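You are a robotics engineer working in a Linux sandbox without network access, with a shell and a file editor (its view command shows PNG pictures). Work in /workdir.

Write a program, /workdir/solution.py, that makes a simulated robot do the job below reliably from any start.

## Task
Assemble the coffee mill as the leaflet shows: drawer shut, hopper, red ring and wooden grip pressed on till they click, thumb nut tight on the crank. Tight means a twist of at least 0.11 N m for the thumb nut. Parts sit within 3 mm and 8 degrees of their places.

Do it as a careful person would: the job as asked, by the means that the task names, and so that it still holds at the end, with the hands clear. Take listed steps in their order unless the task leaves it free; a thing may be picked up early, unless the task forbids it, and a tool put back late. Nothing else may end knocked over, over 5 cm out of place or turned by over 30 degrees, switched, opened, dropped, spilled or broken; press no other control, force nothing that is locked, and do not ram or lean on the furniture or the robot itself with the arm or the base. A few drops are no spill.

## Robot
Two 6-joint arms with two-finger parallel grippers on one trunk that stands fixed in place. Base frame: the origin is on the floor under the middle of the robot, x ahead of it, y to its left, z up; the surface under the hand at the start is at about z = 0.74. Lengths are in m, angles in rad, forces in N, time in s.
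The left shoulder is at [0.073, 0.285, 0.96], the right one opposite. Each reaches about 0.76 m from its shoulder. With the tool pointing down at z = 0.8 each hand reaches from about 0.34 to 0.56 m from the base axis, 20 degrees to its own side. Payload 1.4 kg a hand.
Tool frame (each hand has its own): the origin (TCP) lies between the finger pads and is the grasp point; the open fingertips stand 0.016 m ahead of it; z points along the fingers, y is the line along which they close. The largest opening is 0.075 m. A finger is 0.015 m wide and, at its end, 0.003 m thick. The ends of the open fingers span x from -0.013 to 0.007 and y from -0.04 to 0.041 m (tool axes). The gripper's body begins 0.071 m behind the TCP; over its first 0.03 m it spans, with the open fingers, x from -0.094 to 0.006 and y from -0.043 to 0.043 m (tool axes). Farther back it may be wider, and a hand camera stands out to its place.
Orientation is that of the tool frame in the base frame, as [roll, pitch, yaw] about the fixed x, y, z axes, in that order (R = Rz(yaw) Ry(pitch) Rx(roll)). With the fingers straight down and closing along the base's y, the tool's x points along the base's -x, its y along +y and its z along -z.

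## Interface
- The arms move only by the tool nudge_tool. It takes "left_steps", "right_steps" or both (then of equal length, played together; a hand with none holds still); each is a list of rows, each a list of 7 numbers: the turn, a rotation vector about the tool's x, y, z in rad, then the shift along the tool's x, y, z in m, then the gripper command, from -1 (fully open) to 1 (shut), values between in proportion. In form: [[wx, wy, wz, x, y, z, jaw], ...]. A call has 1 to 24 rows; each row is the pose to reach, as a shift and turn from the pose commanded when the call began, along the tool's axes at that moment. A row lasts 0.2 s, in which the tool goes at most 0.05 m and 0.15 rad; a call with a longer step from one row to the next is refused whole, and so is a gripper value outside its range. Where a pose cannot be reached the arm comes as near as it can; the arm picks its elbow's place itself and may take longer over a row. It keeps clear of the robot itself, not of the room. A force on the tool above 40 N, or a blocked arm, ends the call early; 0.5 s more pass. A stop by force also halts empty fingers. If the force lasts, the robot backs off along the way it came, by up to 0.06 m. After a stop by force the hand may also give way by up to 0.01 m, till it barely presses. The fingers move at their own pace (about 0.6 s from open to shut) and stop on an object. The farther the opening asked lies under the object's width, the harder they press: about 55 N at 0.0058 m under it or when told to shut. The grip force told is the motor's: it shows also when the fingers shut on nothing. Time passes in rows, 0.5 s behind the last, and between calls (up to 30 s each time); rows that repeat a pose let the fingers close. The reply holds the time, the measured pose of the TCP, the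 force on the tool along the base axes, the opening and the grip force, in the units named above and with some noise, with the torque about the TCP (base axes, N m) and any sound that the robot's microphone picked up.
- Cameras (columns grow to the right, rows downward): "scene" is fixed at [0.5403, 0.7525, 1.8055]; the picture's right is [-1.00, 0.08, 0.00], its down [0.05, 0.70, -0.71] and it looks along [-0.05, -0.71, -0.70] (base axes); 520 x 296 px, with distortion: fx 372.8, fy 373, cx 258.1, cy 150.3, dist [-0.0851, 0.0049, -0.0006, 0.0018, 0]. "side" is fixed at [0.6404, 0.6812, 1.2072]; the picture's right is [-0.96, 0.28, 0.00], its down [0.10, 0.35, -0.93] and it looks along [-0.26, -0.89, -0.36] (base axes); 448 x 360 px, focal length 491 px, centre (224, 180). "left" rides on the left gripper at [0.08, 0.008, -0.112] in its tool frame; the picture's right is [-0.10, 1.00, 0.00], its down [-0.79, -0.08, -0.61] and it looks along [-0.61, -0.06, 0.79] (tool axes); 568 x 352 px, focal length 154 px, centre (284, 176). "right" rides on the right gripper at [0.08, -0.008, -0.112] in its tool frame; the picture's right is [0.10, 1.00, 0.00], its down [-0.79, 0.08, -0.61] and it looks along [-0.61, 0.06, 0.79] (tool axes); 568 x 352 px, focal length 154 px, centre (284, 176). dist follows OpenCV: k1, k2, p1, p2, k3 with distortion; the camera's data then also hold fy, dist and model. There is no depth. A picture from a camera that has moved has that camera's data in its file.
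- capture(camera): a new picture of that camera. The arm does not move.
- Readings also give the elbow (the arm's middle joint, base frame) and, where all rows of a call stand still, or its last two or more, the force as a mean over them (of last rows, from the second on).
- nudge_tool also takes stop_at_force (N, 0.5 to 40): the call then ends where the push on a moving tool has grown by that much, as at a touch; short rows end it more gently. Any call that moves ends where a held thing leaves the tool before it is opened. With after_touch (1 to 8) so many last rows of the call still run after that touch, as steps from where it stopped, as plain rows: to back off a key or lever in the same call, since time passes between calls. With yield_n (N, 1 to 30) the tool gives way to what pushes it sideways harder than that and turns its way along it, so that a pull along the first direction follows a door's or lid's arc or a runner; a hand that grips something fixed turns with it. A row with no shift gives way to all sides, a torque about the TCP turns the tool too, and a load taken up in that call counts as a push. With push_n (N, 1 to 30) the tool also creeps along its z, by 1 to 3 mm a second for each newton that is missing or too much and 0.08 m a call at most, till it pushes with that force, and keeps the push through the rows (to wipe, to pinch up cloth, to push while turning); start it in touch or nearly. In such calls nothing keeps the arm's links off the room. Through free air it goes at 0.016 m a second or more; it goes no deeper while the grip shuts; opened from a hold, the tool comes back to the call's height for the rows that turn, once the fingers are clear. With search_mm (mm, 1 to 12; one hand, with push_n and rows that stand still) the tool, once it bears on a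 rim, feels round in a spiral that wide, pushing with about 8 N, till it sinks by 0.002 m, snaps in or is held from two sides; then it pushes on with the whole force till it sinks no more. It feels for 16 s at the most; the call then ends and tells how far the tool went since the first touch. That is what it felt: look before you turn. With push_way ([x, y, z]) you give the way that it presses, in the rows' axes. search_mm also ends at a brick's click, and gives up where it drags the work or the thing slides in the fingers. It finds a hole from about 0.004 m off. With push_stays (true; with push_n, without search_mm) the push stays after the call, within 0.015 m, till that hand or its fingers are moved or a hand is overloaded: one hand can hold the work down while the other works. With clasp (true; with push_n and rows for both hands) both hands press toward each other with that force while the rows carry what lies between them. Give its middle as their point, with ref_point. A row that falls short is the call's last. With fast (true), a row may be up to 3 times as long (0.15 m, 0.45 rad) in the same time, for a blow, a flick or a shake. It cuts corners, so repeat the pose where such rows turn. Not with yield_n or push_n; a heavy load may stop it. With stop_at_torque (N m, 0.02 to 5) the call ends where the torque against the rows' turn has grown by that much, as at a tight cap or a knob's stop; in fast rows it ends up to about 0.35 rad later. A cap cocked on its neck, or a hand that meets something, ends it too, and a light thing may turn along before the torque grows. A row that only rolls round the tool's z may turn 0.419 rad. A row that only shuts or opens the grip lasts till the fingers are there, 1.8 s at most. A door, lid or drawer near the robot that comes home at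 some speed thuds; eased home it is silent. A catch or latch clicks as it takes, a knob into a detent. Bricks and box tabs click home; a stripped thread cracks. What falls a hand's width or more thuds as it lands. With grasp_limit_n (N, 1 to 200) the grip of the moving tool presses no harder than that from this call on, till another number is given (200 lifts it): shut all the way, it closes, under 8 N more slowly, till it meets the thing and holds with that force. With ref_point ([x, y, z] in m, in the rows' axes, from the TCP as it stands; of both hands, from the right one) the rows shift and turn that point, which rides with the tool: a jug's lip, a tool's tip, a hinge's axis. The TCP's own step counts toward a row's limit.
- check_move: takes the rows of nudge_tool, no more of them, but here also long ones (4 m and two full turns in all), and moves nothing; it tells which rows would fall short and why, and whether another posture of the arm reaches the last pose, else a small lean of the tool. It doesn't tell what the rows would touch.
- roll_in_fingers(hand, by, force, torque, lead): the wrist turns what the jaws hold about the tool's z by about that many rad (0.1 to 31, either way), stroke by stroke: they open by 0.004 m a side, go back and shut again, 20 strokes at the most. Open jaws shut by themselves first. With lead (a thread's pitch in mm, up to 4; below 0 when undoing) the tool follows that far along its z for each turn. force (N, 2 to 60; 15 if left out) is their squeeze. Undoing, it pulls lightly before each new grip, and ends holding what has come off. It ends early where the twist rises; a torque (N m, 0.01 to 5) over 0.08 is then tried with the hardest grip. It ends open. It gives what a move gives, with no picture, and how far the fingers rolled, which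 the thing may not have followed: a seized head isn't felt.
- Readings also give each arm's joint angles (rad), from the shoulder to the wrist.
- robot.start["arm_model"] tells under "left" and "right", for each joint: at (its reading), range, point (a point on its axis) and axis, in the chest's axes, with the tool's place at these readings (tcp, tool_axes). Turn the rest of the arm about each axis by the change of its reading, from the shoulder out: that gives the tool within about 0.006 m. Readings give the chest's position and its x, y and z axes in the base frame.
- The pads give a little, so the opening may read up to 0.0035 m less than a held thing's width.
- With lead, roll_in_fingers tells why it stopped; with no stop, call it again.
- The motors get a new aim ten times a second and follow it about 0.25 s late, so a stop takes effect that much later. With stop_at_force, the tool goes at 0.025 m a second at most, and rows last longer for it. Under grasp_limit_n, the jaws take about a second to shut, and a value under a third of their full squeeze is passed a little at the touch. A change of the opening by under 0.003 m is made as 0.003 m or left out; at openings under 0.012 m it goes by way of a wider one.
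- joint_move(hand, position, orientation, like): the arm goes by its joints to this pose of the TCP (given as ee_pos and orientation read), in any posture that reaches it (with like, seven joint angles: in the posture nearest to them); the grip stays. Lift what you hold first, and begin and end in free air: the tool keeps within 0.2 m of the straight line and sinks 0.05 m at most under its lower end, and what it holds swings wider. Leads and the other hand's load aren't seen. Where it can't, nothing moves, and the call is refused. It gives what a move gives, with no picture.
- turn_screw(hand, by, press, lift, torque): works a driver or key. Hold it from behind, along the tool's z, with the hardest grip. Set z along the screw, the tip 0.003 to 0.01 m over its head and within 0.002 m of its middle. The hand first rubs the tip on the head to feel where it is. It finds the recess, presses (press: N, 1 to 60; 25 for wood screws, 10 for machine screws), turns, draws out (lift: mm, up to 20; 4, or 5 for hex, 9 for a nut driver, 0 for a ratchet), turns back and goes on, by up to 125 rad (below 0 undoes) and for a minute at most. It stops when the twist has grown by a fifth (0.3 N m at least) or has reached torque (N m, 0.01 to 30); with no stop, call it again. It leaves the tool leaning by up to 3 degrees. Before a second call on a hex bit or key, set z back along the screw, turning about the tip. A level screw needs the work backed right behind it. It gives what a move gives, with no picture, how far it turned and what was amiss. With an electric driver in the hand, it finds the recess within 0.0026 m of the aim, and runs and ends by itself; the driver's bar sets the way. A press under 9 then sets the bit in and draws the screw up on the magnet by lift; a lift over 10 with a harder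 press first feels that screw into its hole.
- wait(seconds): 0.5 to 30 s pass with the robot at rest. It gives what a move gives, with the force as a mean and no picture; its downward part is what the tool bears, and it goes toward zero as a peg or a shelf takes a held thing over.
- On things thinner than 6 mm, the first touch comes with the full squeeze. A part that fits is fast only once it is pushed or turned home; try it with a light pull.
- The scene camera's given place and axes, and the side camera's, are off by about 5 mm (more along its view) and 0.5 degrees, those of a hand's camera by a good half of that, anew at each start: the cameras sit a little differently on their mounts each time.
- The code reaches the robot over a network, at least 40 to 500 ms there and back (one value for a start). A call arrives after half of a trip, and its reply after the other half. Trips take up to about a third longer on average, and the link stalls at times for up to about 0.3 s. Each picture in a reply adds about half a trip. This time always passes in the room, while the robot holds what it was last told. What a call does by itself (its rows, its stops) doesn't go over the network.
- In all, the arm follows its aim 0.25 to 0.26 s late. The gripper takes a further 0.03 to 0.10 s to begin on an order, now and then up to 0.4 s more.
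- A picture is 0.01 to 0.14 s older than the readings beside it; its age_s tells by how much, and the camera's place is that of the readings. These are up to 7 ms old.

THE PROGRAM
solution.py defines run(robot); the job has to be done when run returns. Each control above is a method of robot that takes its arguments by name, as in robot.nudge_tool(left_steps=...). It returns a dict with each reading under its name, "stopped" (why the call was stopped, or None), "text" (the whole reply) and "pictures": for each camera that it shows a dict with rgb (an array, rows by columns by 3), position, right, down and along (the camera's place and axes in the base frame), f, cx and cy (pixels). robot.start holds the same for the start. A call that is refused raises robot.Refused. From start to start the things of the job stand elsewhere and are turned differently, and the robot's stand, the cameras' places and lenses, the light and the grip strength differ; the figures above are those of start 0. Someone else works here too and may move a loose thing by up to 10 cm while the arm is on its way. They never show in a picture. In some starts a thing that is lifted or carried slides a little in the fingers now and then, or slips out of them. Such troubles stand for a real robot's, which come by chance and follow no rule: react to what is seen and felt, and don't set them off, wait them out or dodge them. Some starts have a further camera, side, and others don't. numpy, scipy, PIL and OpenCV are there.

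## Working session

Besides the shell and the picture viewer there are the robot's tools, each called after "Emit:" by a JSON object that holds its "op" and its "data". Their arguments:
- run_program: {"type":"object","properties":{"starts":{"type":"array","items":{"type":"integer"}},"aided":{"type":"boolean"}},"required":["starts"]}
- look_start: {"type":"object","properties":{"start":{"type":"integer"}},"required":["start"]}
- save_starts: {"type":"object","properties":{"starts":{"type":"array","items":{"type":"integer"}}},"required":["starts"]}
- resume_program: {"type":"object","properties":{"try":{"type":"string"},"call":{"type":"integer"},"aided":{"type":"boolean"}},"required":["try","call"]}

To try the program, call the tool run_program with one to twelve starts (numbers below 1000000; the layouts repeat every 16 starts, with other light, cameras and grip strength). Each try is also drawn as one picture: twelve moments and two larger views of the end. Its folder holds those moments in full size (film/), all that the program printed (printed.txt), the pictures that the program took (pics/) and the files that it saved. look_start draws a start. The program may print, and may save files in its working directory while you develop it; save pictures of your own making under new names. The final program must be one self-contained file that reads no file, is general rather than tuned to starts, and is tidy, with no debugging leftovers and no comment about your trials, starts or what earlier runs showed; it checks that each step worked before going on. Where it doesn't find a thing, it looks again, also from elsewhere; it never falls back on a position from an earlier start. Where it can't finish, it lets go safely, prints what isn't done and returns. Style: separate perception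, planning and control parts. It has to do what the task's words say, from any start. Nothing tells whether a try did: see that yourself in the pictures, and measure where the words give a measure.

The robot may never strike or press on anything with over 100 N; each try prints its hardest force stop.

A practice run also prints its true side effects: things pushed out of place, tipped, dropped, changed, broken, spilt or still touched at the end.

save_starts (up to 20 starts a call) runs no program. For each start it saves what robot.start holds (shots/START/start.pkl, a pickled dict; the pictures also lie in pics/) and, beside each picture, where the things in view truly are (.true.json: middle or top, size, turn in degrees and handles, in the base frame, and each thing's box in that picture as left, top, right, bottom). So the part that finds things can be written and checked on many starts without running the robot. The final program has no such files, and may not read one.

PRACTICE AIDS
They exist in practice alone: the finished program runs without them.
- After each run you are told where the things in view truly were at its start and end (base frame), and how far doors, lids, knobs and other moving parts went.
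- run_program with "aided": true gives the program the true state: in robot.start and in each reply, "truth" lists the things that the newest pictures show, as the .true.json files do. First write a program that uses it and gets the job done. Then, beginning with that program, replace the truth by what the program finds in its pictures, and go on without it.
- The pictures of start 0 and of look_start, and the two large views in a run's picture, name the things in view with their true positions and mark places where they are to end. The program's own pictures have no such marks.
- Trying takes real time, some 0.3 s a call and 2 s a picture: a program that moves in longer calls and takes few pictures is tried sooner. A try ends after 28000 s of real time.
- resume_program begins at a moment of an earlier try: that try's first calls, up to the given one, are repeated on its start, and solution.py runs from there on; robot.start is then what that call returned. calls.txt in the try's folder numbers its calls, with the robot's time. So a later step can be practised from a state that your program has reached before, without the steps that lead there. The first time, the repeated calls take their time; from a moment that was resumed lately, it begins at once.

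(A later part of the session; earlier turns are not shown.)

```bash
cd /workdir && cat src/c_tracking.py
```

```text
# ======================================================================================
# Perception: pictures and outlines
# ======================================================================================

Body = namedtuple("Body", "shape pose frame")
Outline = namedtuple("Outline", "points pixels normals owners inside outside")

# Colours of the materials as parts of the table's colour.
TINT = np.array([[1, 1, 1], [.40, .31, .29], [.62, .43, .27], [.75, .62, .42], [.22, .23, .26],
                 [.70, .72, .78], [.62, .48, .14], [.85, .28, .28], [.25, .25, .26], [.25, .25, .26],
                 [.40, .31, .29]])
WHITE = 180.0
STRESS_HUE = 2 * np.eye(3) - 1 / 3


def stated_pose(picture):
    axes = np.c_[picture["right"], picture["down"], picture["along"]]
    return pose(Rotation.from_matrix(axes).as_matrix(), picture["position"])


class View:
    """One picture with its lens; `pose` is the best estimate of where the camera was."""

    def __init__(self, camera, picture):
        self.camera = camera
        self.image = picture["rgb"].astype(np.float32)
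        self.size = np.array(self.image.shape[1::-1])
        self.focal = np.array([picture["f"], picture.get("fy", picture["f"])])
        self.centre = np.array([picture["cx"], picture["cy"]]) - 0.5
        self.lens = picture.get("dist")
        self.pose = stated_pose(picture)
        self.image *= WHITE / self.table_colour()

    def table_colour(self):
        pixels = np.c_[tuple(grid(np.arange(0, self.size[0], 6), np.arange(0, self.size[1], 6)))]
        working = (np.abs(self.on_plane(pixels, TABLE_Z)[:, :2] - [0.47, 0]) < [0.22, 0.45]).all(1)
        colours = self.image[tuple((pixels[working] if working.sum() > 150 else pixels).T[::-1])]
        return np.median(colours[colours.sum(1) >= 0.7 * np.percentile(colours.sum(1), 85)], axis=0) + 1

    def on_plane(self, pixels, height):
        """Where the rays through these pixels come down to that height; far away if they don't."""
        rays, eye = self.rays(pixels), self.pose[:3, 3]
        return eye + rays * ((height - eye[2]) / np.minimum(rays[:, 2:], -0.01))

    def bend(self, xy):
        """The lens's distortion of points on the unit plane."""
        k1, k2, p1, p2, k3 = self.lens
        x, y = xy[..., 0], xy[..., 1]
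        rr = np.minimum(x * x + y * y, 1.5 * ((self.size / 2 / self.focal) ** 2).sum())
        skew = np.stack([2 * p1 * x * y + p2 * (rr + 2 * x * x), p1 * (rr + 2 * y * y) + 2 * p2 * x * y], -1)
        return xy * (rr * (k1 + rr * (k2 + rr * k3)))[..., None] + np.clip(skew, -0.05, 0.05)

    def local(self, points):
        return (points - self.pose[:3, 3]) @ self.pose[:3, :3]

    def project(self, points):
        q = self.local(points)
        xy = np.where(q[..., 2:] > 0.015, q[..., :2] / np.maximum(q[..., 2:], 0.015), 50.0)
        if self.lens is not None:
            xy = xy + self.bend(xy)
        return xy * self.focal + self.centre

    def rays(self, pixels):
        xy = seen = (pixels - self.centre) / self.focal
        for _ in range(0 if self.lens is None else 5):
            xy = seen - self.bend(xy)
        return unit(np.c_[xy, np.ones(len(xy))] @ self.pose[:3, :3].T)

    def covers(self, pixels, border=3):
        return ((pixels >= border) & (pixels <= self.size - 1 - border)).all(-1)

    def slopes(self, line):
        """How far each outline point moves along its normal (px) with a twist of the scene."""
        q, n = self.local(line.points), line.normals * self.focal
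        g = (np.c_[n, -(n * q[:, :2]).sum(1) / q[:, 2]] / q[:, 2:]) @ self.pose[:3, :3].T
        return np.c_[g, np.cross(line.points, g)]


def outline(view, bodies, wanted):
    """Where the bodies with the indices `wanted` should show a change of material."""
    eye, found = view.pose[:3, 3], [np.zeros((0, 10))]
    for k in wanted:
        shape, T, _ = bodies[k]
        if view.covers(view.project(apply(T, shape.corners))).any():
            p, t, inset = map(np.vstack, zip(*[s.edges(apply(inv(T), eye)) for s in shape.solids]))
            found.append(np.c_[apply(T, p), t @ T[:3, :3].T, inset @ T[:3, :3].T, np.full(len(p), k)])
    rows = np.vstack(found)
    rows = rows[view.covers(view.project(rows[:, :3]))]
    rows = rows[cast(bodies, eye, unit(rows[:, :3] - eye))[0] > norm(rows[:, :3] - eye) - 0.7 * MM]
    pixels = view.project(rows[:, :3])
    normals = unit(view.project(rows[:, :3] + 1e-4 * rows[:, 3:6]) - pixels)[:, ::-1] * [-1, 1]
    across = np.vstack([pixels + s * normals for s in (-1.8, -0.15, 0.15, 1.8)])
    depth, material, _ = (a.reshape(4, -1) for a in cast(bodies, eye, view.rays(across)))
    keep = np.flatnonzero((material[1] != material[2]) & (material[0] == material[1]) & (material[2] == material[3]))
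    keep = keep[np.unique((pixels[keep] // 2) @ [1, 1000], return_index=True)[1]]
    flip = (depth[1] > depth[2])[keep]
    points = rows[keep, :3] + rows[keep, 6:9]
    near, far = np.where(flip, material[2:0:-1, keep], material[1:3, keep])
    return Outline(points, view.project(points), normals[keep] * np.where(flip, -1, 1)[:, None],
                   rows[keep, 9].astype(int), near, far)


def likeness(change, inside, outside):
    """How strongly changes of colour speak for an edge between two materials; shadows may undo all but the hue."""
    expected = TINT[outside] - TINT[inside]
    tinge = expected - expected.mean(1, keepdims=True)
    plain = np.einsum("nsc,nc->ns", change @ STRESS_HUE, unit(expected @ STRESS_HUE))
    hue = 2 * np.maximum(np.einsum("nsc,nc->ns", change, unit(tinge) * (norm(tinge) > 0.12)[:, None]), 0)
    shaded = np.hypot(hue, np.minimum(np.abs(change.sum(-1)) / np.sqrt(3), 1.5 * hue))
    either_way = (outside == ROBOT) | ((inside == STEEL) & (outside == TABLE))
    return np.where(either_way[:, None], norm(change @ STRESS_HUE), np.maximum(plain, shaded))


def find_edges(view, line, reach):
    """For each outline point: how far along its normal (px) the picture shows that edge, and how clearly."""
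    steps = np.arange(-np.ceil(reach.max()) - 1, np.ceil(reach.max()) + 1.1, 0.5)
    profile = 0
    for aside in (-0.8, 0, 0.8):
        at = line.pixels + aside * line.normals[:, ::-1] * [1, -1]
        at = (at[:, None] + steps[:, None] * line.normals[:, None]).astype(np.float32)
        profile = profile + cv2.remap(view.image, at, None, cv2.INTER_CUBIC, borderMode=cv2.BORDER_REPLICATE) / 3
    score = likeness(profile[:, 2:] - profile[:, :-2], line.inside, line.outside)
    steps, mid = steps[2:-2], score[:, 1:-1]
    peaks = np.where((mid >= score[:, 2:]) & (mid > score[:, :-2]) & (np.abs(steps) <= reach[:, None]), mid, 0)
    best = (peaks * np.exp(-(steps / reach[:, None]) ** 2)).argmax(1)
    rows = np.arange(len(best))
    before, top, after = score[rows, best], peaks[rows, best], score[rows, best + 2]
    offset = steps[best] + 0.25 * (before - after) / np.minimum(before - 2 * top + after, -1e-6)
    clear = top > 5
    return np.where(clear, offset, 0), np.where(clear, top ** 2 / (top ** 2 + 20 ** 2), 0)


# ======================================================================================
# Perception: one Kalman filter for the arms' errors, the cameras and the things
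# ======================================================================================

def spread(xy, z, lean, yaw):
    """Standard deviations of a pose, from mm and degrees."""
    return np.array([xy * MM, xy * MM, z * MM, lean * DEG, lean * DEG, yaw * DEG])


PLAY = spread(0.7, 0.6, 0.17, 0.17)
EDGE_NOISE, EDGE_BIAS = 0.5, np.array([0.12, 0.12, 0.25])
WELL_SEEN, FEW_POINTS = 0.5, 14


def carried(R, origin):
    """Turns steps along and about the axes R, at `origin`, into twists about the base's origin."""
    x, y, z = origin
    return np.block([[R, np.array([[0, -z, y], [z, 0, -x], [-y, x, 0]]) @ R], [np.zeros((3, 3)), R]])


class Frame:
    """An uncertain pose that rides on a parent frame, or on the room."""
    size = 6

    def __init__(self, name, parent, value):
        self.name, self.parent, self.value = name, parent, value
        self.slot = None

    def parent_pose(self):
        return np.eye(4) if self.parent is None else self.parent.pose

    @property
    def pose(self):
        return self.parent_pose() @ self.value

    def correct(self, step):
        self.value = twisted(self.value, step)

    def effect(self):
        return carried(self.parent_pose()[:3, :3], self.pose[:3, 3])


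class Linkage(Frame):
    """An arm's tool pose: the read joint angles, their unknown offsets, and their sag under weight."""
    size = 10

    def __init__(self, hand, parent):
        super().__init__(hand, parent, np.array([0, 0, 0, 0, 0, 0, 0.005, 0.005, 0.05, 0.1]))
        self.q = np.zeros(6)

    def sag(self, q):
        """The lever arms of the weights that bend the second to the fifth joint."""
        shoulder, elbow, wrist, tool = chain(self.name, q)
        out, finger = rot_z(SIDE[self.name] * q[..., 0])[..., 0], tool[..., :3, 2]
        at_wrist = ((WRIST * wrist[..., :3, 0] + 0.07 * finger) * out).sum(-1)
        at_elbow = at_wrist + 1.6 * ((wrist[..., :3, 3] - elbow) * out).sum(-1)
        at_shoulder = at_elbow + 2.8 * ((elbow - shoulder) * out).sum(-1)
        sideways = 0.07 * SIDE[self.name] * (np.cross(finger, UP) * wrist[..., :3, 2]).sum(-1)
        return np.stack([at_shoulder, at_elbow, at_wrist, sideways], -1)

    def misreading(self, q):
        return self.value[:6] + (self.sag(q) * self.value[6:]) @ np.eye(4, 6, 1)

    def mounting(self):
        return self.parent.pose @ shift(-ARM_BASE[self.name])

    def true_joints(self, q):
        return q + self.misreading(q)

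    @property
    def pose(self):
        return self.mounting() @ forward(self.name, self.true_joints(self.q))

    def correct(self, step):
        self.value = self.value + step

    def effect(self):
        steps = jacobian(self.name, self.true_joints(self.q)) @ np.c_[np.eye(6), np.eye(6, 4, -1) * self.sag(self.q)]
        return carried(self.parent.pose[:3, :3], self.pose[:3, 3]) @ steps


def read_pose(reply, hand):
    return pose(Rotation.from_euler("xyz", reply[hand + "_orientation"]).as_matrix(), reply[hand + "_ee_pos"])


def limb_pose(start, end):
    z = unit(end - start)
    y = unit(np.cross(z, [0.01, 0.02, 1]))
    return pose(np.stack([np.cross(y, z), y, z], -1), start)


class World:
    """What is believed about the arms and the things, and how surely."""

    def __init__(self, start):
        self.frames, self.cov = [], np.zeros((0, 0))
        self.links, self.tools, self.cameras, self.mounts, self.opening = {}, {}, {}, {}, {}
        for hand in HANDS:
            base = self.add(Frame("base", None, pose(rot_y(-0.015), ARM_BASE[hand])), spread(7, 5, 0.6, 0.2))
            self.links[hand] = self.add(Linkage(hand, base), [.015, .025, .025, .05, .04, .04, .01, .015, .06, .08])
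            self.tools[hand] = self.add(Frame(hand, self.links[hand], np.eye(4)), PLAY)
            self.mounts[hand] = inv(read_pose(start, hand)) @ stated_pose(start["pictures"][hand])
            self.cameras[hand] = self.add(Frame("camera", self.tools[hand], self.mounts[hand]), spread(3, 3, .3, .3))
        for name, picture in start["pictures"].items():
            if name not in HANDS:
                self.cameras[name] = self.add(Frame("camera", None, stated_pose(picture)), spread(7, 7, 0.5, 0.5))
        self.things = {name: self.add(Frame(name, None, np.eye(4)), np.ones(6)) for name in SHAPES}
        self.known = set()
        self.take_readings(start)

    def add(self, frame, sigma):
        frame.slot = slice(len(self.cov), len(self.cov) + frame.size)
        self.frames.append(frame)
        self.cov = np.pad(self.cov, (0, frame.size))
        self.cov[frame.slot, frame.slot] = np.diag(np.square(sigma))
        return frame

    def pose(self, name):
        return self.things[name].pose

    def tool(self, hand):
        return self.tools[hand].pose

    def put(self, name, T, sigma, parent=None):
        """Believe anew that a thing is at T, riding on `parent`; sigma is along the parent's axes."""
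        frame = self.things[name]
        frame.parent = parent
        frame.value = inv(frame.parent_pose()) @ T
        self.cov[frame.slot] = self.cov[:, frame.slot] = 0
        self.known.add(name)
        self.loosen(name, sigma)

    def loosen(self, name, sigma):
        slot = self.things[name].slot
        self.cov[slot, slot] += np.diag(np.square(sigma) + 1e-12)

    def take_readings(self, reply):
        for hand in HANDS:
            self.move_joints(hand, inverse(hand, read_pose(reply, hand)))
            self.opening[hand] = reply[hand + "_grip_width"]

    def move_joints(self, hand, q):
        """The small error that the arm's model leaves over fades as the posture changes."""
        link, play = self.links[hand], self.tools[hand]
        way = np.abs(q - link.q).max()
        kept = np.exp(-way / 0.4 - min(way / 0.06, 0.06))
        link.q = q
        play.value = twisted(np.eye(4), kept * difference(play.value, np.eye(4)))
        self.cov[play.slot] *= kept
        self.cov[:, play.slot] *= kept
        self.cov[play.slot, play.slot] += (1 - kept ** 2) * np.diag(PLAY ** 2)

    def joints_for(self, hand, T):
        """The joint readings at which the tool truly is at T (one pose or a stack)."""
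        link = self.links[hand]
        q = inverse(hand, inv(link.mounting()) @ T @ inv(self.tools[hand].value))
        return q - link.misreading(q - link.misreading(q))

    def arm_shapes(self, hand, q, opening):
        """An arm's pieces from the fingers up, where they truly are for one or many joint readings."""
        link = self.links[hand]
        shoulder, elbow, wrist, tool = chain(hand, link.true_joints(q))
        pieces = hand_shapes(tool, opening) + [(WRIST_MOTORS, wrist), (LIMB, limb_pose(elbow, wrist[..., :3, 3])),
                                               (LIMB, limb_pose(shoulder, elbow))]
        return [(shape, link.mounting() @ T) for shape, T in pieces]

    def arm_bodies(self, hand):
        pieces = hand_shapes(self.tool(hand), self.opening[hand])
        pieces += self.arm_shapes(hand, self.links[hand].q, 0)[len(pieces):]
        return [Body(shape, T, None) for shape, T in pieces]

    def robot_bodies(self, camera):
        """The robot as a camera sees it; only a hand's own fingers are followed."""
        bodies = [Body(TRUNK, np.eye(4), None)]
        for hand in HANDS:
            arm = self.arm_bodies(hand)
            bodies += [b._replace(frame=self.tools[hand]) for b in arm[:2]] + [arm[2]] if hand == camera else arm
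        return bodies

    def on_table(self, points):
        return np.ones(len(points), bool)

    def thing_bodies(self, without=()):
        return [Body(SHAPES[name], self.pose(name), self.things[name])
                for name in SHAPES if name in self.known and name not in without]

    def motion(self, frame):
        """The twist of a frame for a step in each of the filter's unknowns."""
        S = np.zeros((6, len(self.cov)))
        while frame is not None:
            S[:, frame.slot] = frame.effect()
            frame = frame.parent
        return S

    def save(self):
        return [(f.parent, f.value) for f in self.frames], self.cov.copy(), set(self.known)

    def restore(self, saved):
        for frame, (parent, value) in zip(self.frames, saved[0]):
            frame.parent, frame.value = parent, value
        self.cov, self.known = saved[1].copy(), set(saved[2])

    def sightings(self, view, names, narrowing):
        """The edges that one picture shows near the outlines, for each followed frame."""
        view.pose = self.cameras[view.camera].pose
        bodies = self.thing_bodies() + self.robot_bodies(view.camera)
        line = outline(view, bodies, [k for k, b in enumerate(bodies) if b.frame and b.frame.name in names])
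        unsure = (line.inside == ROBOT) | ((line.inside == LID) & (line.outside == CHERRY))
        line = Outline(*(a[~unsure] for a in line))
        slopes, camera = view.slopes(line), self.motion(self.cameras[view.camera])
        groups, reach = [], np.full(len(slopes), 2.0)
        for frame in dict.fromkeys(bodies[k].frame for k in line.owners):
            own = np.isin(line.owners, [k for k, b in enumerate(bodies) if b.frame is frame])
            if own.sum() >= 5:
                S = self.motion(frame) - camera
                doubt = np.sqrt(((slopes[own] @ (S @ self.cov @ S.T)) * slopes[own]).sum(1))
                reach[own] = np.maximum(np.minimum(2.5 * doubt, 16) * narrowing, 2)
                groups.append((frame.name, own, S))
        if not groups:
            return []
        offset, clarity = find_edges(view, line, reach)
        return [Sighting(name, S, np.c_[slopes[own], line.normals[own], np.ones(own.sum())],
                         offset[own], clarity[own], reach[own], (line.inside[own] != STEEL) + 0.25)
                for name, own, S in groups]

    def fit(self, views, names):
        """Corrects the belief by the outlines of `names`; tells for each how much of it was seen in place."""
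        prior, total = np.linalg.inv(self.cov), np.zeros(len(self.cov))
        for round_ in range(9):
            seen = [s for view in views for s in self.sightings(view, names, 0.65 ** round_)]
            step = np.zeros(len(total))
            for strictness in (1, 2, 3, 3):
                H, b = prior.copy(), -prior @ total
                for sighting in seen:
                    own_H, own_b = sighting.equations(step, strictness)
                    H, b = H + own_H, b + own_b
                step = np.linalg.solve(H, b)
            for frame in self.frames:
                frame.correct(step[frame.slot])
            total += step
            if all(s.reach.max() <= 2 and np.abs(s.moved(step)).mean() < 0.25 for s in seen):
                break
        cov = np.linalg.inv(H)
        self.cov = (cov + cov.T) / 2
        counts = {}
        for sighting in seen:
            counts[sighting.name] = counts.get(sighting.name, 0) + sighting.count(step)
        return {name: hits / points for name, (hits, points) in counts.items() if points >= FEW_POINTS}

    def follow(self, views):
        """Fits all known things; those that aren't where they were are left out of the correction."""
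        names, saved, matches = self.known | set(HANDS), self.save(), {}
        while True:
            matches.update(self.fit(views, names))
            missing = {name for name in names if matches.get(name, 1) < WELL_SEEN}
            if not missing:
                return matches
            names -= missing
            self.restore(saved)


class Sighting(namedtuple("Sighting", "name motion slopes offset clarity reach weight")):
    """The edges found for one frame in one picture. They share a small unknown shift and swelling."""

    def moved(self, step):
        return self.slopes[:, :6] @ (self.motion @ step)

    def equations(self, step, strictness):
        miss = (self.offset - self.moved(step)) * strictness / (self.reach + 0.5)
        weighted = self.slopes.T * (self.clarity / (1 + miss ** 2) ** 2 / (EDGE_NOISE * self.reach / 2) ** 2)
        H, b = weighted @ self.slopes, weighted @ self.offset
        shared = H[:6, 6:] @ np.linalg.inv(H[6:, 6:] + np.diag(EDGE_BIAS ** -2))
        return self.motion.T @ (H[:6, :6] - shared @ H[6:, :6]) @ self.motion, self.motion.T @ (b[:6] - shared @ b[6:])

    def count(self, step):
        hit = (np.abs(self.offset - self.moved(step)) < 1) & (self.clarity > 0.15)
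        return np.array([self.weight[hit].sum(), self.weight.sum()])
```

```bash
cd /workdir && cat src/e_planning.py src/f_control.py
```

```text
# ======================================================================================
# Planning: grasps
# ======================================================================================

# Where a part may be held (mm, degrees). The fingertips stay above `floor`; the part can be
# fitted to the mill if the tool's tilt is under `fitting_tilt`, else it can only be carried.
Grip = namedtuple("Grip", "point floor headings width opening cost fitting_tilt")
ALL_ROUND = np.arange(0, 360, 15)
ALONG_X = ALL_ROUND[np.abs(ALL_ROUND % 180 - 90) > 55]
GRIPS = {
    "box": [Grip((0, 0, 91), 86, ALL_ROUND[np.abs(ALL_ROUND % 180 - 90) > 25], 54.8, 75, 0, 0)],
    "drawer": [*(Grip((x, -35.2, 33), 22, (0, 180), 11.6, 30, 0, 40) for x in (-17, 17)),
               *(Grip((x, 5, 30), 18, (90, 270), 4, 26, 0.3, 0) for x in (-30, 30)),
               Grip((0, 57.5, 30), 18, (0, 180), 4, 26, 0.6, 0)],
    "burr": [Grip((0, 0, 16.5), 12, ALL_ROUND, 37.6, 58, 0, 50)],
    "shaft": [Grip((0, 0, 84), 60, ALL_ROUND, 8, 32, 0, 65)],
    "hopper": [Grip((0, 0, 55), 42, ALONG_X, 17.4, 38, 0, 35),
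               Grip((-21, 0, 55), 46, (0,), 9.4, 28, 1, 0), Grip((21, 0, 55), 46, (180,), 9.4, 28, 1, 0)],
    "ring": [Grip((0, 0, 7), 2, ALL_ROUND, 29, 50, 0, 35)],
    "crank": [Grip((CRANK_HUB, 0, 6), 2, ALONG_X, 18.6, 40, 0.3, 40), Grip((-14, 0, 7), 2, (0, 180), 11.4, 34, 0, 40)],
    "nut": [Grip((0, 0, 7), 2.5, ALL_ROUND, 23.4, 44, 0, 1)],
    "grip": [Grip((0, 0, 26), 14, ALL_ROUND, 29.8, 50, 0, 35)],
}
Grasp = namedtuple("Grasp", "tool width opening cost fits")
TILTS = np.arange(-36, 67, 6) * DEG


def grasps_of(name):
    """Tool poses in the part's frame at which the open hand clears the part."""
    found = []
    for grip in GRIPS[name]:
        heading, tilt = grid(np.array(grip.headings) * DEG, TILTS)
        R = tool_axes(heading, tilt)
        depth = grip.point[2] - grip.floor - 5.5 * np.abs(np.sin(tilt))
        overlap = np.clip(depth / np.cos(tilt), 4, 14)
        lift = np.maximum(overlap * np.cos(tilt) - depth, 0)
        p = grip.point - (16 - overlap)[:, None] * R[..., 2] + lift[:, None] * UP
        found.append([pose(R, p * MM), *np.outer([grip.width * MM, grip.opening * MM, grip.cost], np.ones(len(p))),
                      np.abs(tilt) < grip.fitting_tilt * DEG])
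    grasps = Grasp(*map(np.concatenate, zip(*found)))
    clear = gaps(hand_shapes(grasps.tool, grasps.opening), [(SHAPES[name], np.eye(4))], 3 * MM) > 1.4 * MM
    return Grasp(*(a[clear] for a in grasps))


# ======================================================================================
# Planning: transfers, paths and viewpoints
# ======================================================================================

class Setback(Exception):
    """A step didn't go as planned."""


Transfer = namedtuple("Transfer", "cost hand grasp goal")
LEAST_ROOM, TRAVEL_GAP, HOLD_GAP = 0.09, 30 * MM, 5 * MM
LIFT, DEAD_END = 40 * MM, 10.0
REST = np.array([-0.1, 0.0, 1.7, 1.15, np.pi / 2, 0.0])
BETWEEN_ARMS = np.array([0.42, 0.0])
DRAWER_MOUTH = shift(np.array([0, -135, 11]) * MM)
BOX_ROOM, DRAWER_ROOM = Shape(block(78, 78, (-9, 99), TABLE)), Shape(block(54, (-205, 0), (-9, 99), TABLE))


def rooms_against(name):
    """The spaces round the box that this thing has to stay out of."""
    return [BOX_ROOM] if name == "drawer" else [BOX_ROOM, DRAWER_ROOM]


def raised(T, height):
    return shift(np.multiply.outer(height, UP)) @ T


def within_limits(q, room=LEAST_ROOM):
    return np.clip(q, JOINT_LOW + room, JOINT_HIGH - room)


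def joint_line(hand, start, end, step):
    """Joint vectors after `start` up to `end`, between which no part of the hand goes much over `step`."""
    T = forward(hand, np.linspace(start, end, 9))
    way = norm(np.diff(apply(T, np.array([[0, 0, 0], [0.1, 0, -0.13], [-0.1, 0, -0.1]])), axis=0)).max() * 8
    return np.linspace(start, end, int(way / step) + 2)[1:]


class Planner:
    """Chooses how to move, from what the world is believed to be."""

    def __init__(self, world):
        self.world = world
        self.random = np.random.default_rng(0)
        self.grasps = {name: grasps_of(name) for name in GRIPS}

    def clearance(self, hand, q, opening, without=(), load=None, other_arm=True, keep_clear=()):
        """For a stack of joint readings: how near the arm and its load come to anything."""
        world = self.world
        moving = world.arm_shapes(hand, q, opening)[:-1]
        if load:
            moving.append((SHAPES[load], moving[2][1] @ inv(world.tool(hand)) @ world.pose(load)))
        fixed = world.thing_bodies([*without, load]) + [(TRUNK, np.eye(4)), *keep_clear]
        gap = gaps(moving, fixed + (world.arm_bodies(OTHER[hand]) if other_arm else []), TRAVEL_GAP)
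        heights = [(T[:, 2, :3] @ shape.corners.T).min(1) + T[:, 2, 3] - TABLE_Z for shape, T in moving]
        return np.min([gap, *heights[2 if without else 0:]], axis=0)

    def reach_costs(self, name, hand, places, rise, steepness=1.0):
        """By place and grasp: how awkward it is for the arm to hold the part there and `rise` above."""
        tools = places[:, None] @ self.grasps[name].tool
        q, above = (self.world.joints_for(hand, T) for T in (tools, raised(tools, rise)))
        room = np.minimum(joint_room(q), joint_room(above))
        tilt = np.arctan2(-tools[..., 2, 0], -tools[..., 2, 2])
        cost = (2 * steepness * (tilt - 0.2) ** 2 + 0.15 * q[..., 5] ** 2 + 4 * np.maximum(0.25 - room, 0)
                + self.grasps[name].cost)
        return np.where((room > LEAST_ROOM) & (np.abs(tools[..., 2, 1]) < 0.2), cost, np.inf)

    def crowding_costs(self, name, hand, places, rise, costs, touching=()):
        """Adds to these costs for how near the hand comes to other things."""
        costs, grasps = costs.copy(), self.grasps[name]
        place, grasp = np.nonzero(np.isfinite(costs))
        if len(place):
            tools, opening = places[place] @ grasps.tool[grasp], grasps.opening[grasp]
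            _, first, same = np.unique(tools.reshape(-1, 16).round(4) + 0.0, True, True, axis=0)
            gap = np.min([self.clearance(hand, self.world.joints_for(hand, raised(tools[first], height)), opening[first],
                                         [name, *touching], other_arm=False) for height in (0, rise)], axis=0)
            costs[place, grasp] += np.where(gap > HOLD_GAP, 2 * (1 - gap / TRAVEL_GAP) ** 3, np.inf)[same.ravel()]
        return costs

    def fitting_costs(self, name, places, rise, touching=()):
        costs = {hand: np.where(self.grasps[name].fits, self.reach_costs(name, hand, places, rise, 3), np.inf)
                 for hand in HANDS}
        return {hand: self.crowding_costs(name, hand, places, rise, costs[hand], touching) for hand in HANDS}

    def pick_costs(self, name):
        place = self.world.pose(name)[None]
        return {hand: self.crowding_costs(name, hand, place, LIFT, self.reach_costs(name, hand, place, LIFT, 0.3))
                for hand in HANDS}

    def best_of(self, name, goals, costs):
        """The cheapest transfer from tables of costs by hand, goal and grasp."""
        hand = min(costs, key=lambda h: costs[h].min())
        goal, grasp = np.unravel_index(costs[hand].argmin(), costs[hand].shape)
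        return Transfer(costs[hand].min(), hand, Grasp(*(a[grasp] for a in self.grasps[name])), goals[goal])

    def transfer(self, name, goals, goal_costs):
        """The best way to take the part straight to one of the goals."""
        pick = self.pick_costs(name)
        return self.best_of(name, goals, {hand: pick[hand] + goal_costs[hand] for hand in HANDS})

    def stopover(self, name, goal_costs=None, keep_clear=()):
        """The best way to a free spot of the table; its cost includes taking the part on from there."""
        world, pick = self.world, self.pick_costs(name)
        x, y, yaw = grid(np.arange(0.24, 0.56, 0.03), np.arange(-0.54, 0.55, 0.03), ALL_ROUND[::2] * DEG)
        spots = pose(rot_z(yaw), np.c_[x, y, np.full(len(x), TABLE_Z)])[self.random.permutation(len(x))[:1200]]
        spots = spots[world.on_table(apply(spots, SHAPES[name].corners))]
        gap = gaps([(SHAPES[name], spots)], [*world.thing_bodies([name]), *keep_clear], 60 * MM)
        spots, gap = spots[gap > 30 * MM][:160], gap[gap > 30 * MM][:160]
        extra = 20 * (60 * MM - gap) + 1.5 * norm(spots[:, :3, 3] - world.pose(name)[:3, 3])
        onward = {hand: goal_costs[hand].min(0) if goal_costs else 0 for hand in HANDS}

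        def totals(there, extra):
            second = np.min([(there[hand] + onward[hand]).min(1) for hand in HANDS], axis=0)
            third = DEAD_END + 10 * norm(spots[:, :2, 3] - BETWEEN_ARMS)
            return {hand: pick[hand] + there[hand] + (np.minimum(second, third) + extra)[:, None] for hand in HANDS}

        if not len(spots):
            raise Setback("no free spot for the " + name)
        there = {hand: self.reach_costs(name, hand, spots, LIFT, 0.5) for hand in HANDS}
        best = np.min([cost.min(1) for cost in totals(there, extra).values()], axis=0).argsort()[:12]
        spots = spots[best]
        there = {hand: self.crowding_costs(name, hand, spots, LIFT, there[hand][best]) for hand in HANDS}
        return self.best_of(name, spots, totals(there, extra[best]))

    def site(self):
        """Where to stand the box so that both hands reach it from above, and what lies in the way there."""
        world = self.world
        x, y, yaw = grid([0.3, 0.32, 0.34, 0.36], np.arange(-3, 4) * 0.025, ALL_ROUND * DEG)
        sites = pose(rot_z(yaw), np.c_[x, y, np.full(len(x), TABLE_Z)])
        sites = sites[world.on_table(apply(sites, SHAPES["box"].corners)) & ((sites @ DRAWER_MOUTH)[:, 0, 3] > 0.26)]
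        reach = np.sort([norm(sites[:, :2, 3] - ARM_BASE[hand][:2]) for hand in HANDS], axis=0)
        in_way = {name: gaps([(room, sites) for room in rooms_against(name)], [(SHAPES[name], world.pose(name))], MM) <= 0
                  for name in SHAPES if name in world.known - {"box"}}
        extra = (60 * np.maximum(reach[0] - 0.38, 0) + 15 * np.maximum(reach[1] - 0.385, 0)
                 + sum(np.where(blocks, 1 if name in GRIPS else np.inf, 0) for name, blocks in in_way.items()))
        pick = self.pick_costs("box")
        costs = {hand: pick[hand] + self.reach_costs("box", hand, sites, LIFT, 0) + extra[:, None] for hand in HANDS}
        best = np.min(list(costs.values()), axis=(0, 2)).argsort()[:30]
        drawer = np.min(list(self.fitting_costs("drawer", sites[best] @ DRAWER_MOUTH, LIFT, GRIPS).values()), axis=(0, 2))
        plan = self.best_of("box", sites[best], {hand: costs[hand][best] + drawer[:, None] for hand in HANDS})
        index = np.abs(sites - plan.goal).sum((1, 2)).argmin()
        return plan, [name for name in in_way if in_way[name][index]]

    def path(self, hand, goal, load=None):
        """Joint waypoints to the goal that keep well clear of everything."""
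        start, opening = self.world.links[hand].q, self.world.opening[hand]
        ends = np.array([start, goal])
        tips = forward(hand, ends)
        end_gaps = self.clearance(hand, ends, opening, load=load)
        nodes = [start, goal]
        for q, T in zip(ends, tips):
            inward = -rot_z(bearing(hand, T[:3, 3]))[:, 0]
            nodes += [within_limits(inverse(hand, shift(up * UP + back * inward) @ T), 0.12)
                      for up, back in ((.03, 0), (.06, 0), (.1, 0), (.15, 0), (.22, 0), (.03, .07), (.1, .1), (.22, .1))]
            nodes += [np.r_[q[0], REST[1:]], np.r_[q[0], REST[1:] - [0.1, 0.2, 0, 0, 0]]]
        nodes = np.array(nodes)
        places = forward(hand, nodes)[:, :3, 3]
        lengths = norm(places[:, None] - places) + 0.1 * norm(nodes[:, None] - nodes) + 0.01

        def is_free(i, j, margin):
            q = joint_line(hand, nodes[i], nodes[j], 15 * MM)
            ways = norm(forward(hand, q)[:, None, :3, 3] - tips[:, :3, 3])
            needed = np.minimum((end_gaps - 0.3 * np.abs(end_gaps) - MM + 0.25 * ways).min(1), margin)
            return (self.clearance(hand, q, opening, load=load) >= needed).all()

        for margin in (0.95 * TRAVEL_GAP, 0.5 * TRAVEL_GAP):
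            edges, checked = lengths.copy(), {}
            while True:
                came_from = dijkstra(edges, indices=1, return_predecessors=True)[1]
                if came_from[0] < 0:
                    break
                route = [0]
                while route[-1] != 1:
                    route.append(came_from[route[-1]])
                for i, j in zip(route, route[1:]):
                    if (i, j) not in checked:
                        checked[i, j] = is_free(i, j, margin)
                    if not checked[i, j]:
                        edges[i, j] = edges[j, i] = 0
                        break
                else:
                    return nodes[route[1:]]
        raise Setback("no free path for the %s arm" % hand)

    def viewpoint(self, hand, target, names, slope, across=None, keep_clear=()):
        """Joints from which the hand's camera sees `target` from about `slope` above, crosswise to `across`."""
        world = self.world
        toward = bearing(hand, target)
        azimuth, rise, distance, aside, tilt = grid(toward + np.arange(-80, 81, 20) * DEG, slope + np.arange(-1, 3) * 0.2,
                                                    [.15, .18, .22, .27, .34, .45], np.arange(-40, 41, 20) * DEG,
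                                                    np.arange(10, 75, 12) * DEG)
        sight = tool_axes(azimuth, np.pi / 2 - rise)[..., 2]
        R, eye = tool_axes(azimuth + aside, tilt), target - distance[:, None] * sight
        tools = pose(R, eye - R @ world.mounts[hand][:3, 3])
        q = world.joints_for(hand, tools)
        x, y, z = (sight[:, None] @ R @ world.mounts[hand][:3, :3])[:, 0].T
        cost = distance * (6 + 4 * z) + 1.5 * np.abs(rise - slope) + 0.1 * norm(q - REST)
        if across is not None:
            cost += 1.5 * np.cos(azimuth - across) ** 2
        usable = np.flatnonzero((joint_room(q) > 0.15) & (np.abs(x) < 1.1 * z) & (y > -0.7 * z) & (y < 0.5 * z))
        usable = usable[cost[usable].argsort()]
        marks = target + 14 * MM * np.r_[np.eye(3), -np.eye(3)[:2]]
        others = world.thing_bodies(names) + world.arm_bodies(OTHER[hand])[2:]
        for batch in batches(usable, 60):
            for k in batch[self.clearance(hand, q[batch], FULL_OPENING, keep_clear=keep_clear) >= TRAVEL_GAP]:
                depth = cast(others + hand_shapes(tools[k], FULL_OPENING)[:3], eye[k], unit(marks - eye[k]))[0]
                if (depth > norm(marks - eye[k])).all():
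                    return q[k]
        raise Setback("no viewpoint for the %s camera" % hand)


# ======================================================================================
# Control
# ======================================================================================

STIFFNESS = np.array([80.0, 80, 80, 10, 10, 10])
FRICTION_LAG = np.array([0.005, 0.015, 0.008, 0.009, 0.007, 0.006])
SHAKE = FRICTION_LAG * [1, 1, -1, -1, -1, 1]
ROW_SHIFT, ROW_TURN, ROWS_PER_CALL = 0.048, 0.145, 24


class Arm:
    """Drives one arm by joint vectors. The joints are springs with dry friction."""

    def __init__(self, robot, world, hand):
        self.robot, self.world, self.hand = robot, world, hand
        self.aim = self.q
        self.droop = np.zeros(6)
        self.jaw, self.load = -1.0, 0.0
        self.heard = ""

    @property
    def q(self):
        return self.world.links[self.hand].q

    @property
    def tool(self):
        return self.world.tool(self.hand)

    @property
    def opening(self):
        return self.world.opening[self.hand]

    def joints_for(self, T):
        return self.world.joints_for(self.hand, T)

    def take(self, reply):
        self.world.take_readings(reply)
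        self.heard += reply["text"]
        return reply

    def rows_between(self, start, end):
        step = difference(forward(self.hand, end), forward(self.hand, start))
        if norm(step[:3]) < ROW_SHIFT and norm(step[3:]) < ROW_TURN:
            return [end]
        return self.rows_between(start, (start + end) / 2) + self.rows_between((start + end) / 2, end)

    def play(self, aims, **options):
        """Commands these joint vectors, one to a row."""
        aims = [self.aim, *within_limits(np.array(aims), 0.06)]
        aims = [q for pair in zip(aims, aims[1:]) for q in self.rows_between(*pair)]
        for batch in batches(aims, ROWS_PER_CALL):
            steps = inv(forward(self.hand, self.aim)) @ forward(self.hand, batch)
            rows = np.c_[rot_log(steps[:, :3, :3]), steps[:, :3, 3], np.full(len(batch), self.jaw)]
            reply = self.take(self.robot.nudge_tool(**{self.hand + "_steps": rows.tolist()}, **options))
            self.aim = batch[-1]
            if reply["stopped"] or "out of reach" in reply["text"]:
                self.aim = self.q
                raise Setback("the %s arm stopped: %s" % (self.hand, reply["stopped"] or "out of reach"))

    def open_to(self, width):
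        self.jaw = 1 - 2 * min(width / FULL_OPENING, 1)
        self.play([self.aim] * 2)

    def strain(self, q, force):
        """How far the aims have to lie beyond the joints for the tool to push with this force."""
        work = forward(self.hand, q[..., None, :] + 1e-6 * np.eye(7, 6, -1))[..., :3, 3] @ force
        return (work[..., 1:] - work[..., :1]) * 1e6 / STIFFNESS

    def aims_for(self, q):
        return q + self.droop + self.strain(q, self.load * UP)

    def follow(self, waypoints, step):
        ends = [self.q, *waypoints]
        self.play(self.aims_for(np.vstack([joint_line(self.hand, a, b, step) for a, b in zip(ends, ends[1:])] + ends[-1:])))

    def slide(self, T, step=8 * MM):
        """Moves the tool along a straight line, each aim ahead of its joint by the lag of friction."""
        start = self.tool
        way = difference(T, start)
        parts = np.linspace(0, 1, int(max(norm(way[:3]), 0.1 * norm(way[3:])) / step) + 2)[1:]
        q = self.joints_for(np.array([twisted(start, part * way) for part in parts]))
        self.play(self.aims_for(q) + np.clip(q[-1] - self.q, -0.8 * FRICTION_LAG, 0.8 * FRICTION_LAG))

    def bear(self, load):
        """Takes up a weight, or gives it over, without moving."""
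        self.load = load
        self.play(np.linspace(self.aim, self.aims_for(self.q), 5)[1:])

    def settle(self, T, tolerance, tries=4):
        """Shakes the joints out of their friction till the tool rests at T; tells how far off it is."""
        q = self.joints_for(T)
        for _ in range(tries):
            if self.miss(T) < tolerance:
                break
            fading = np.r_[np.linspace(1.6, 0.5, 14) * (-1) ** np.arange(14), 0]
            self.play(self.aims_for(q) + fading[:, None] * SHAKE)
            self.droop = np.clip(self.droop + 0.6 * (q - self.q), -0.03, 0.03)
        return self.miss(T)

    def miss(self, T):
        return norm(difference(T, self.tool) * [1, 1, 0.7, 0.05, 0.05, 0.05])
```

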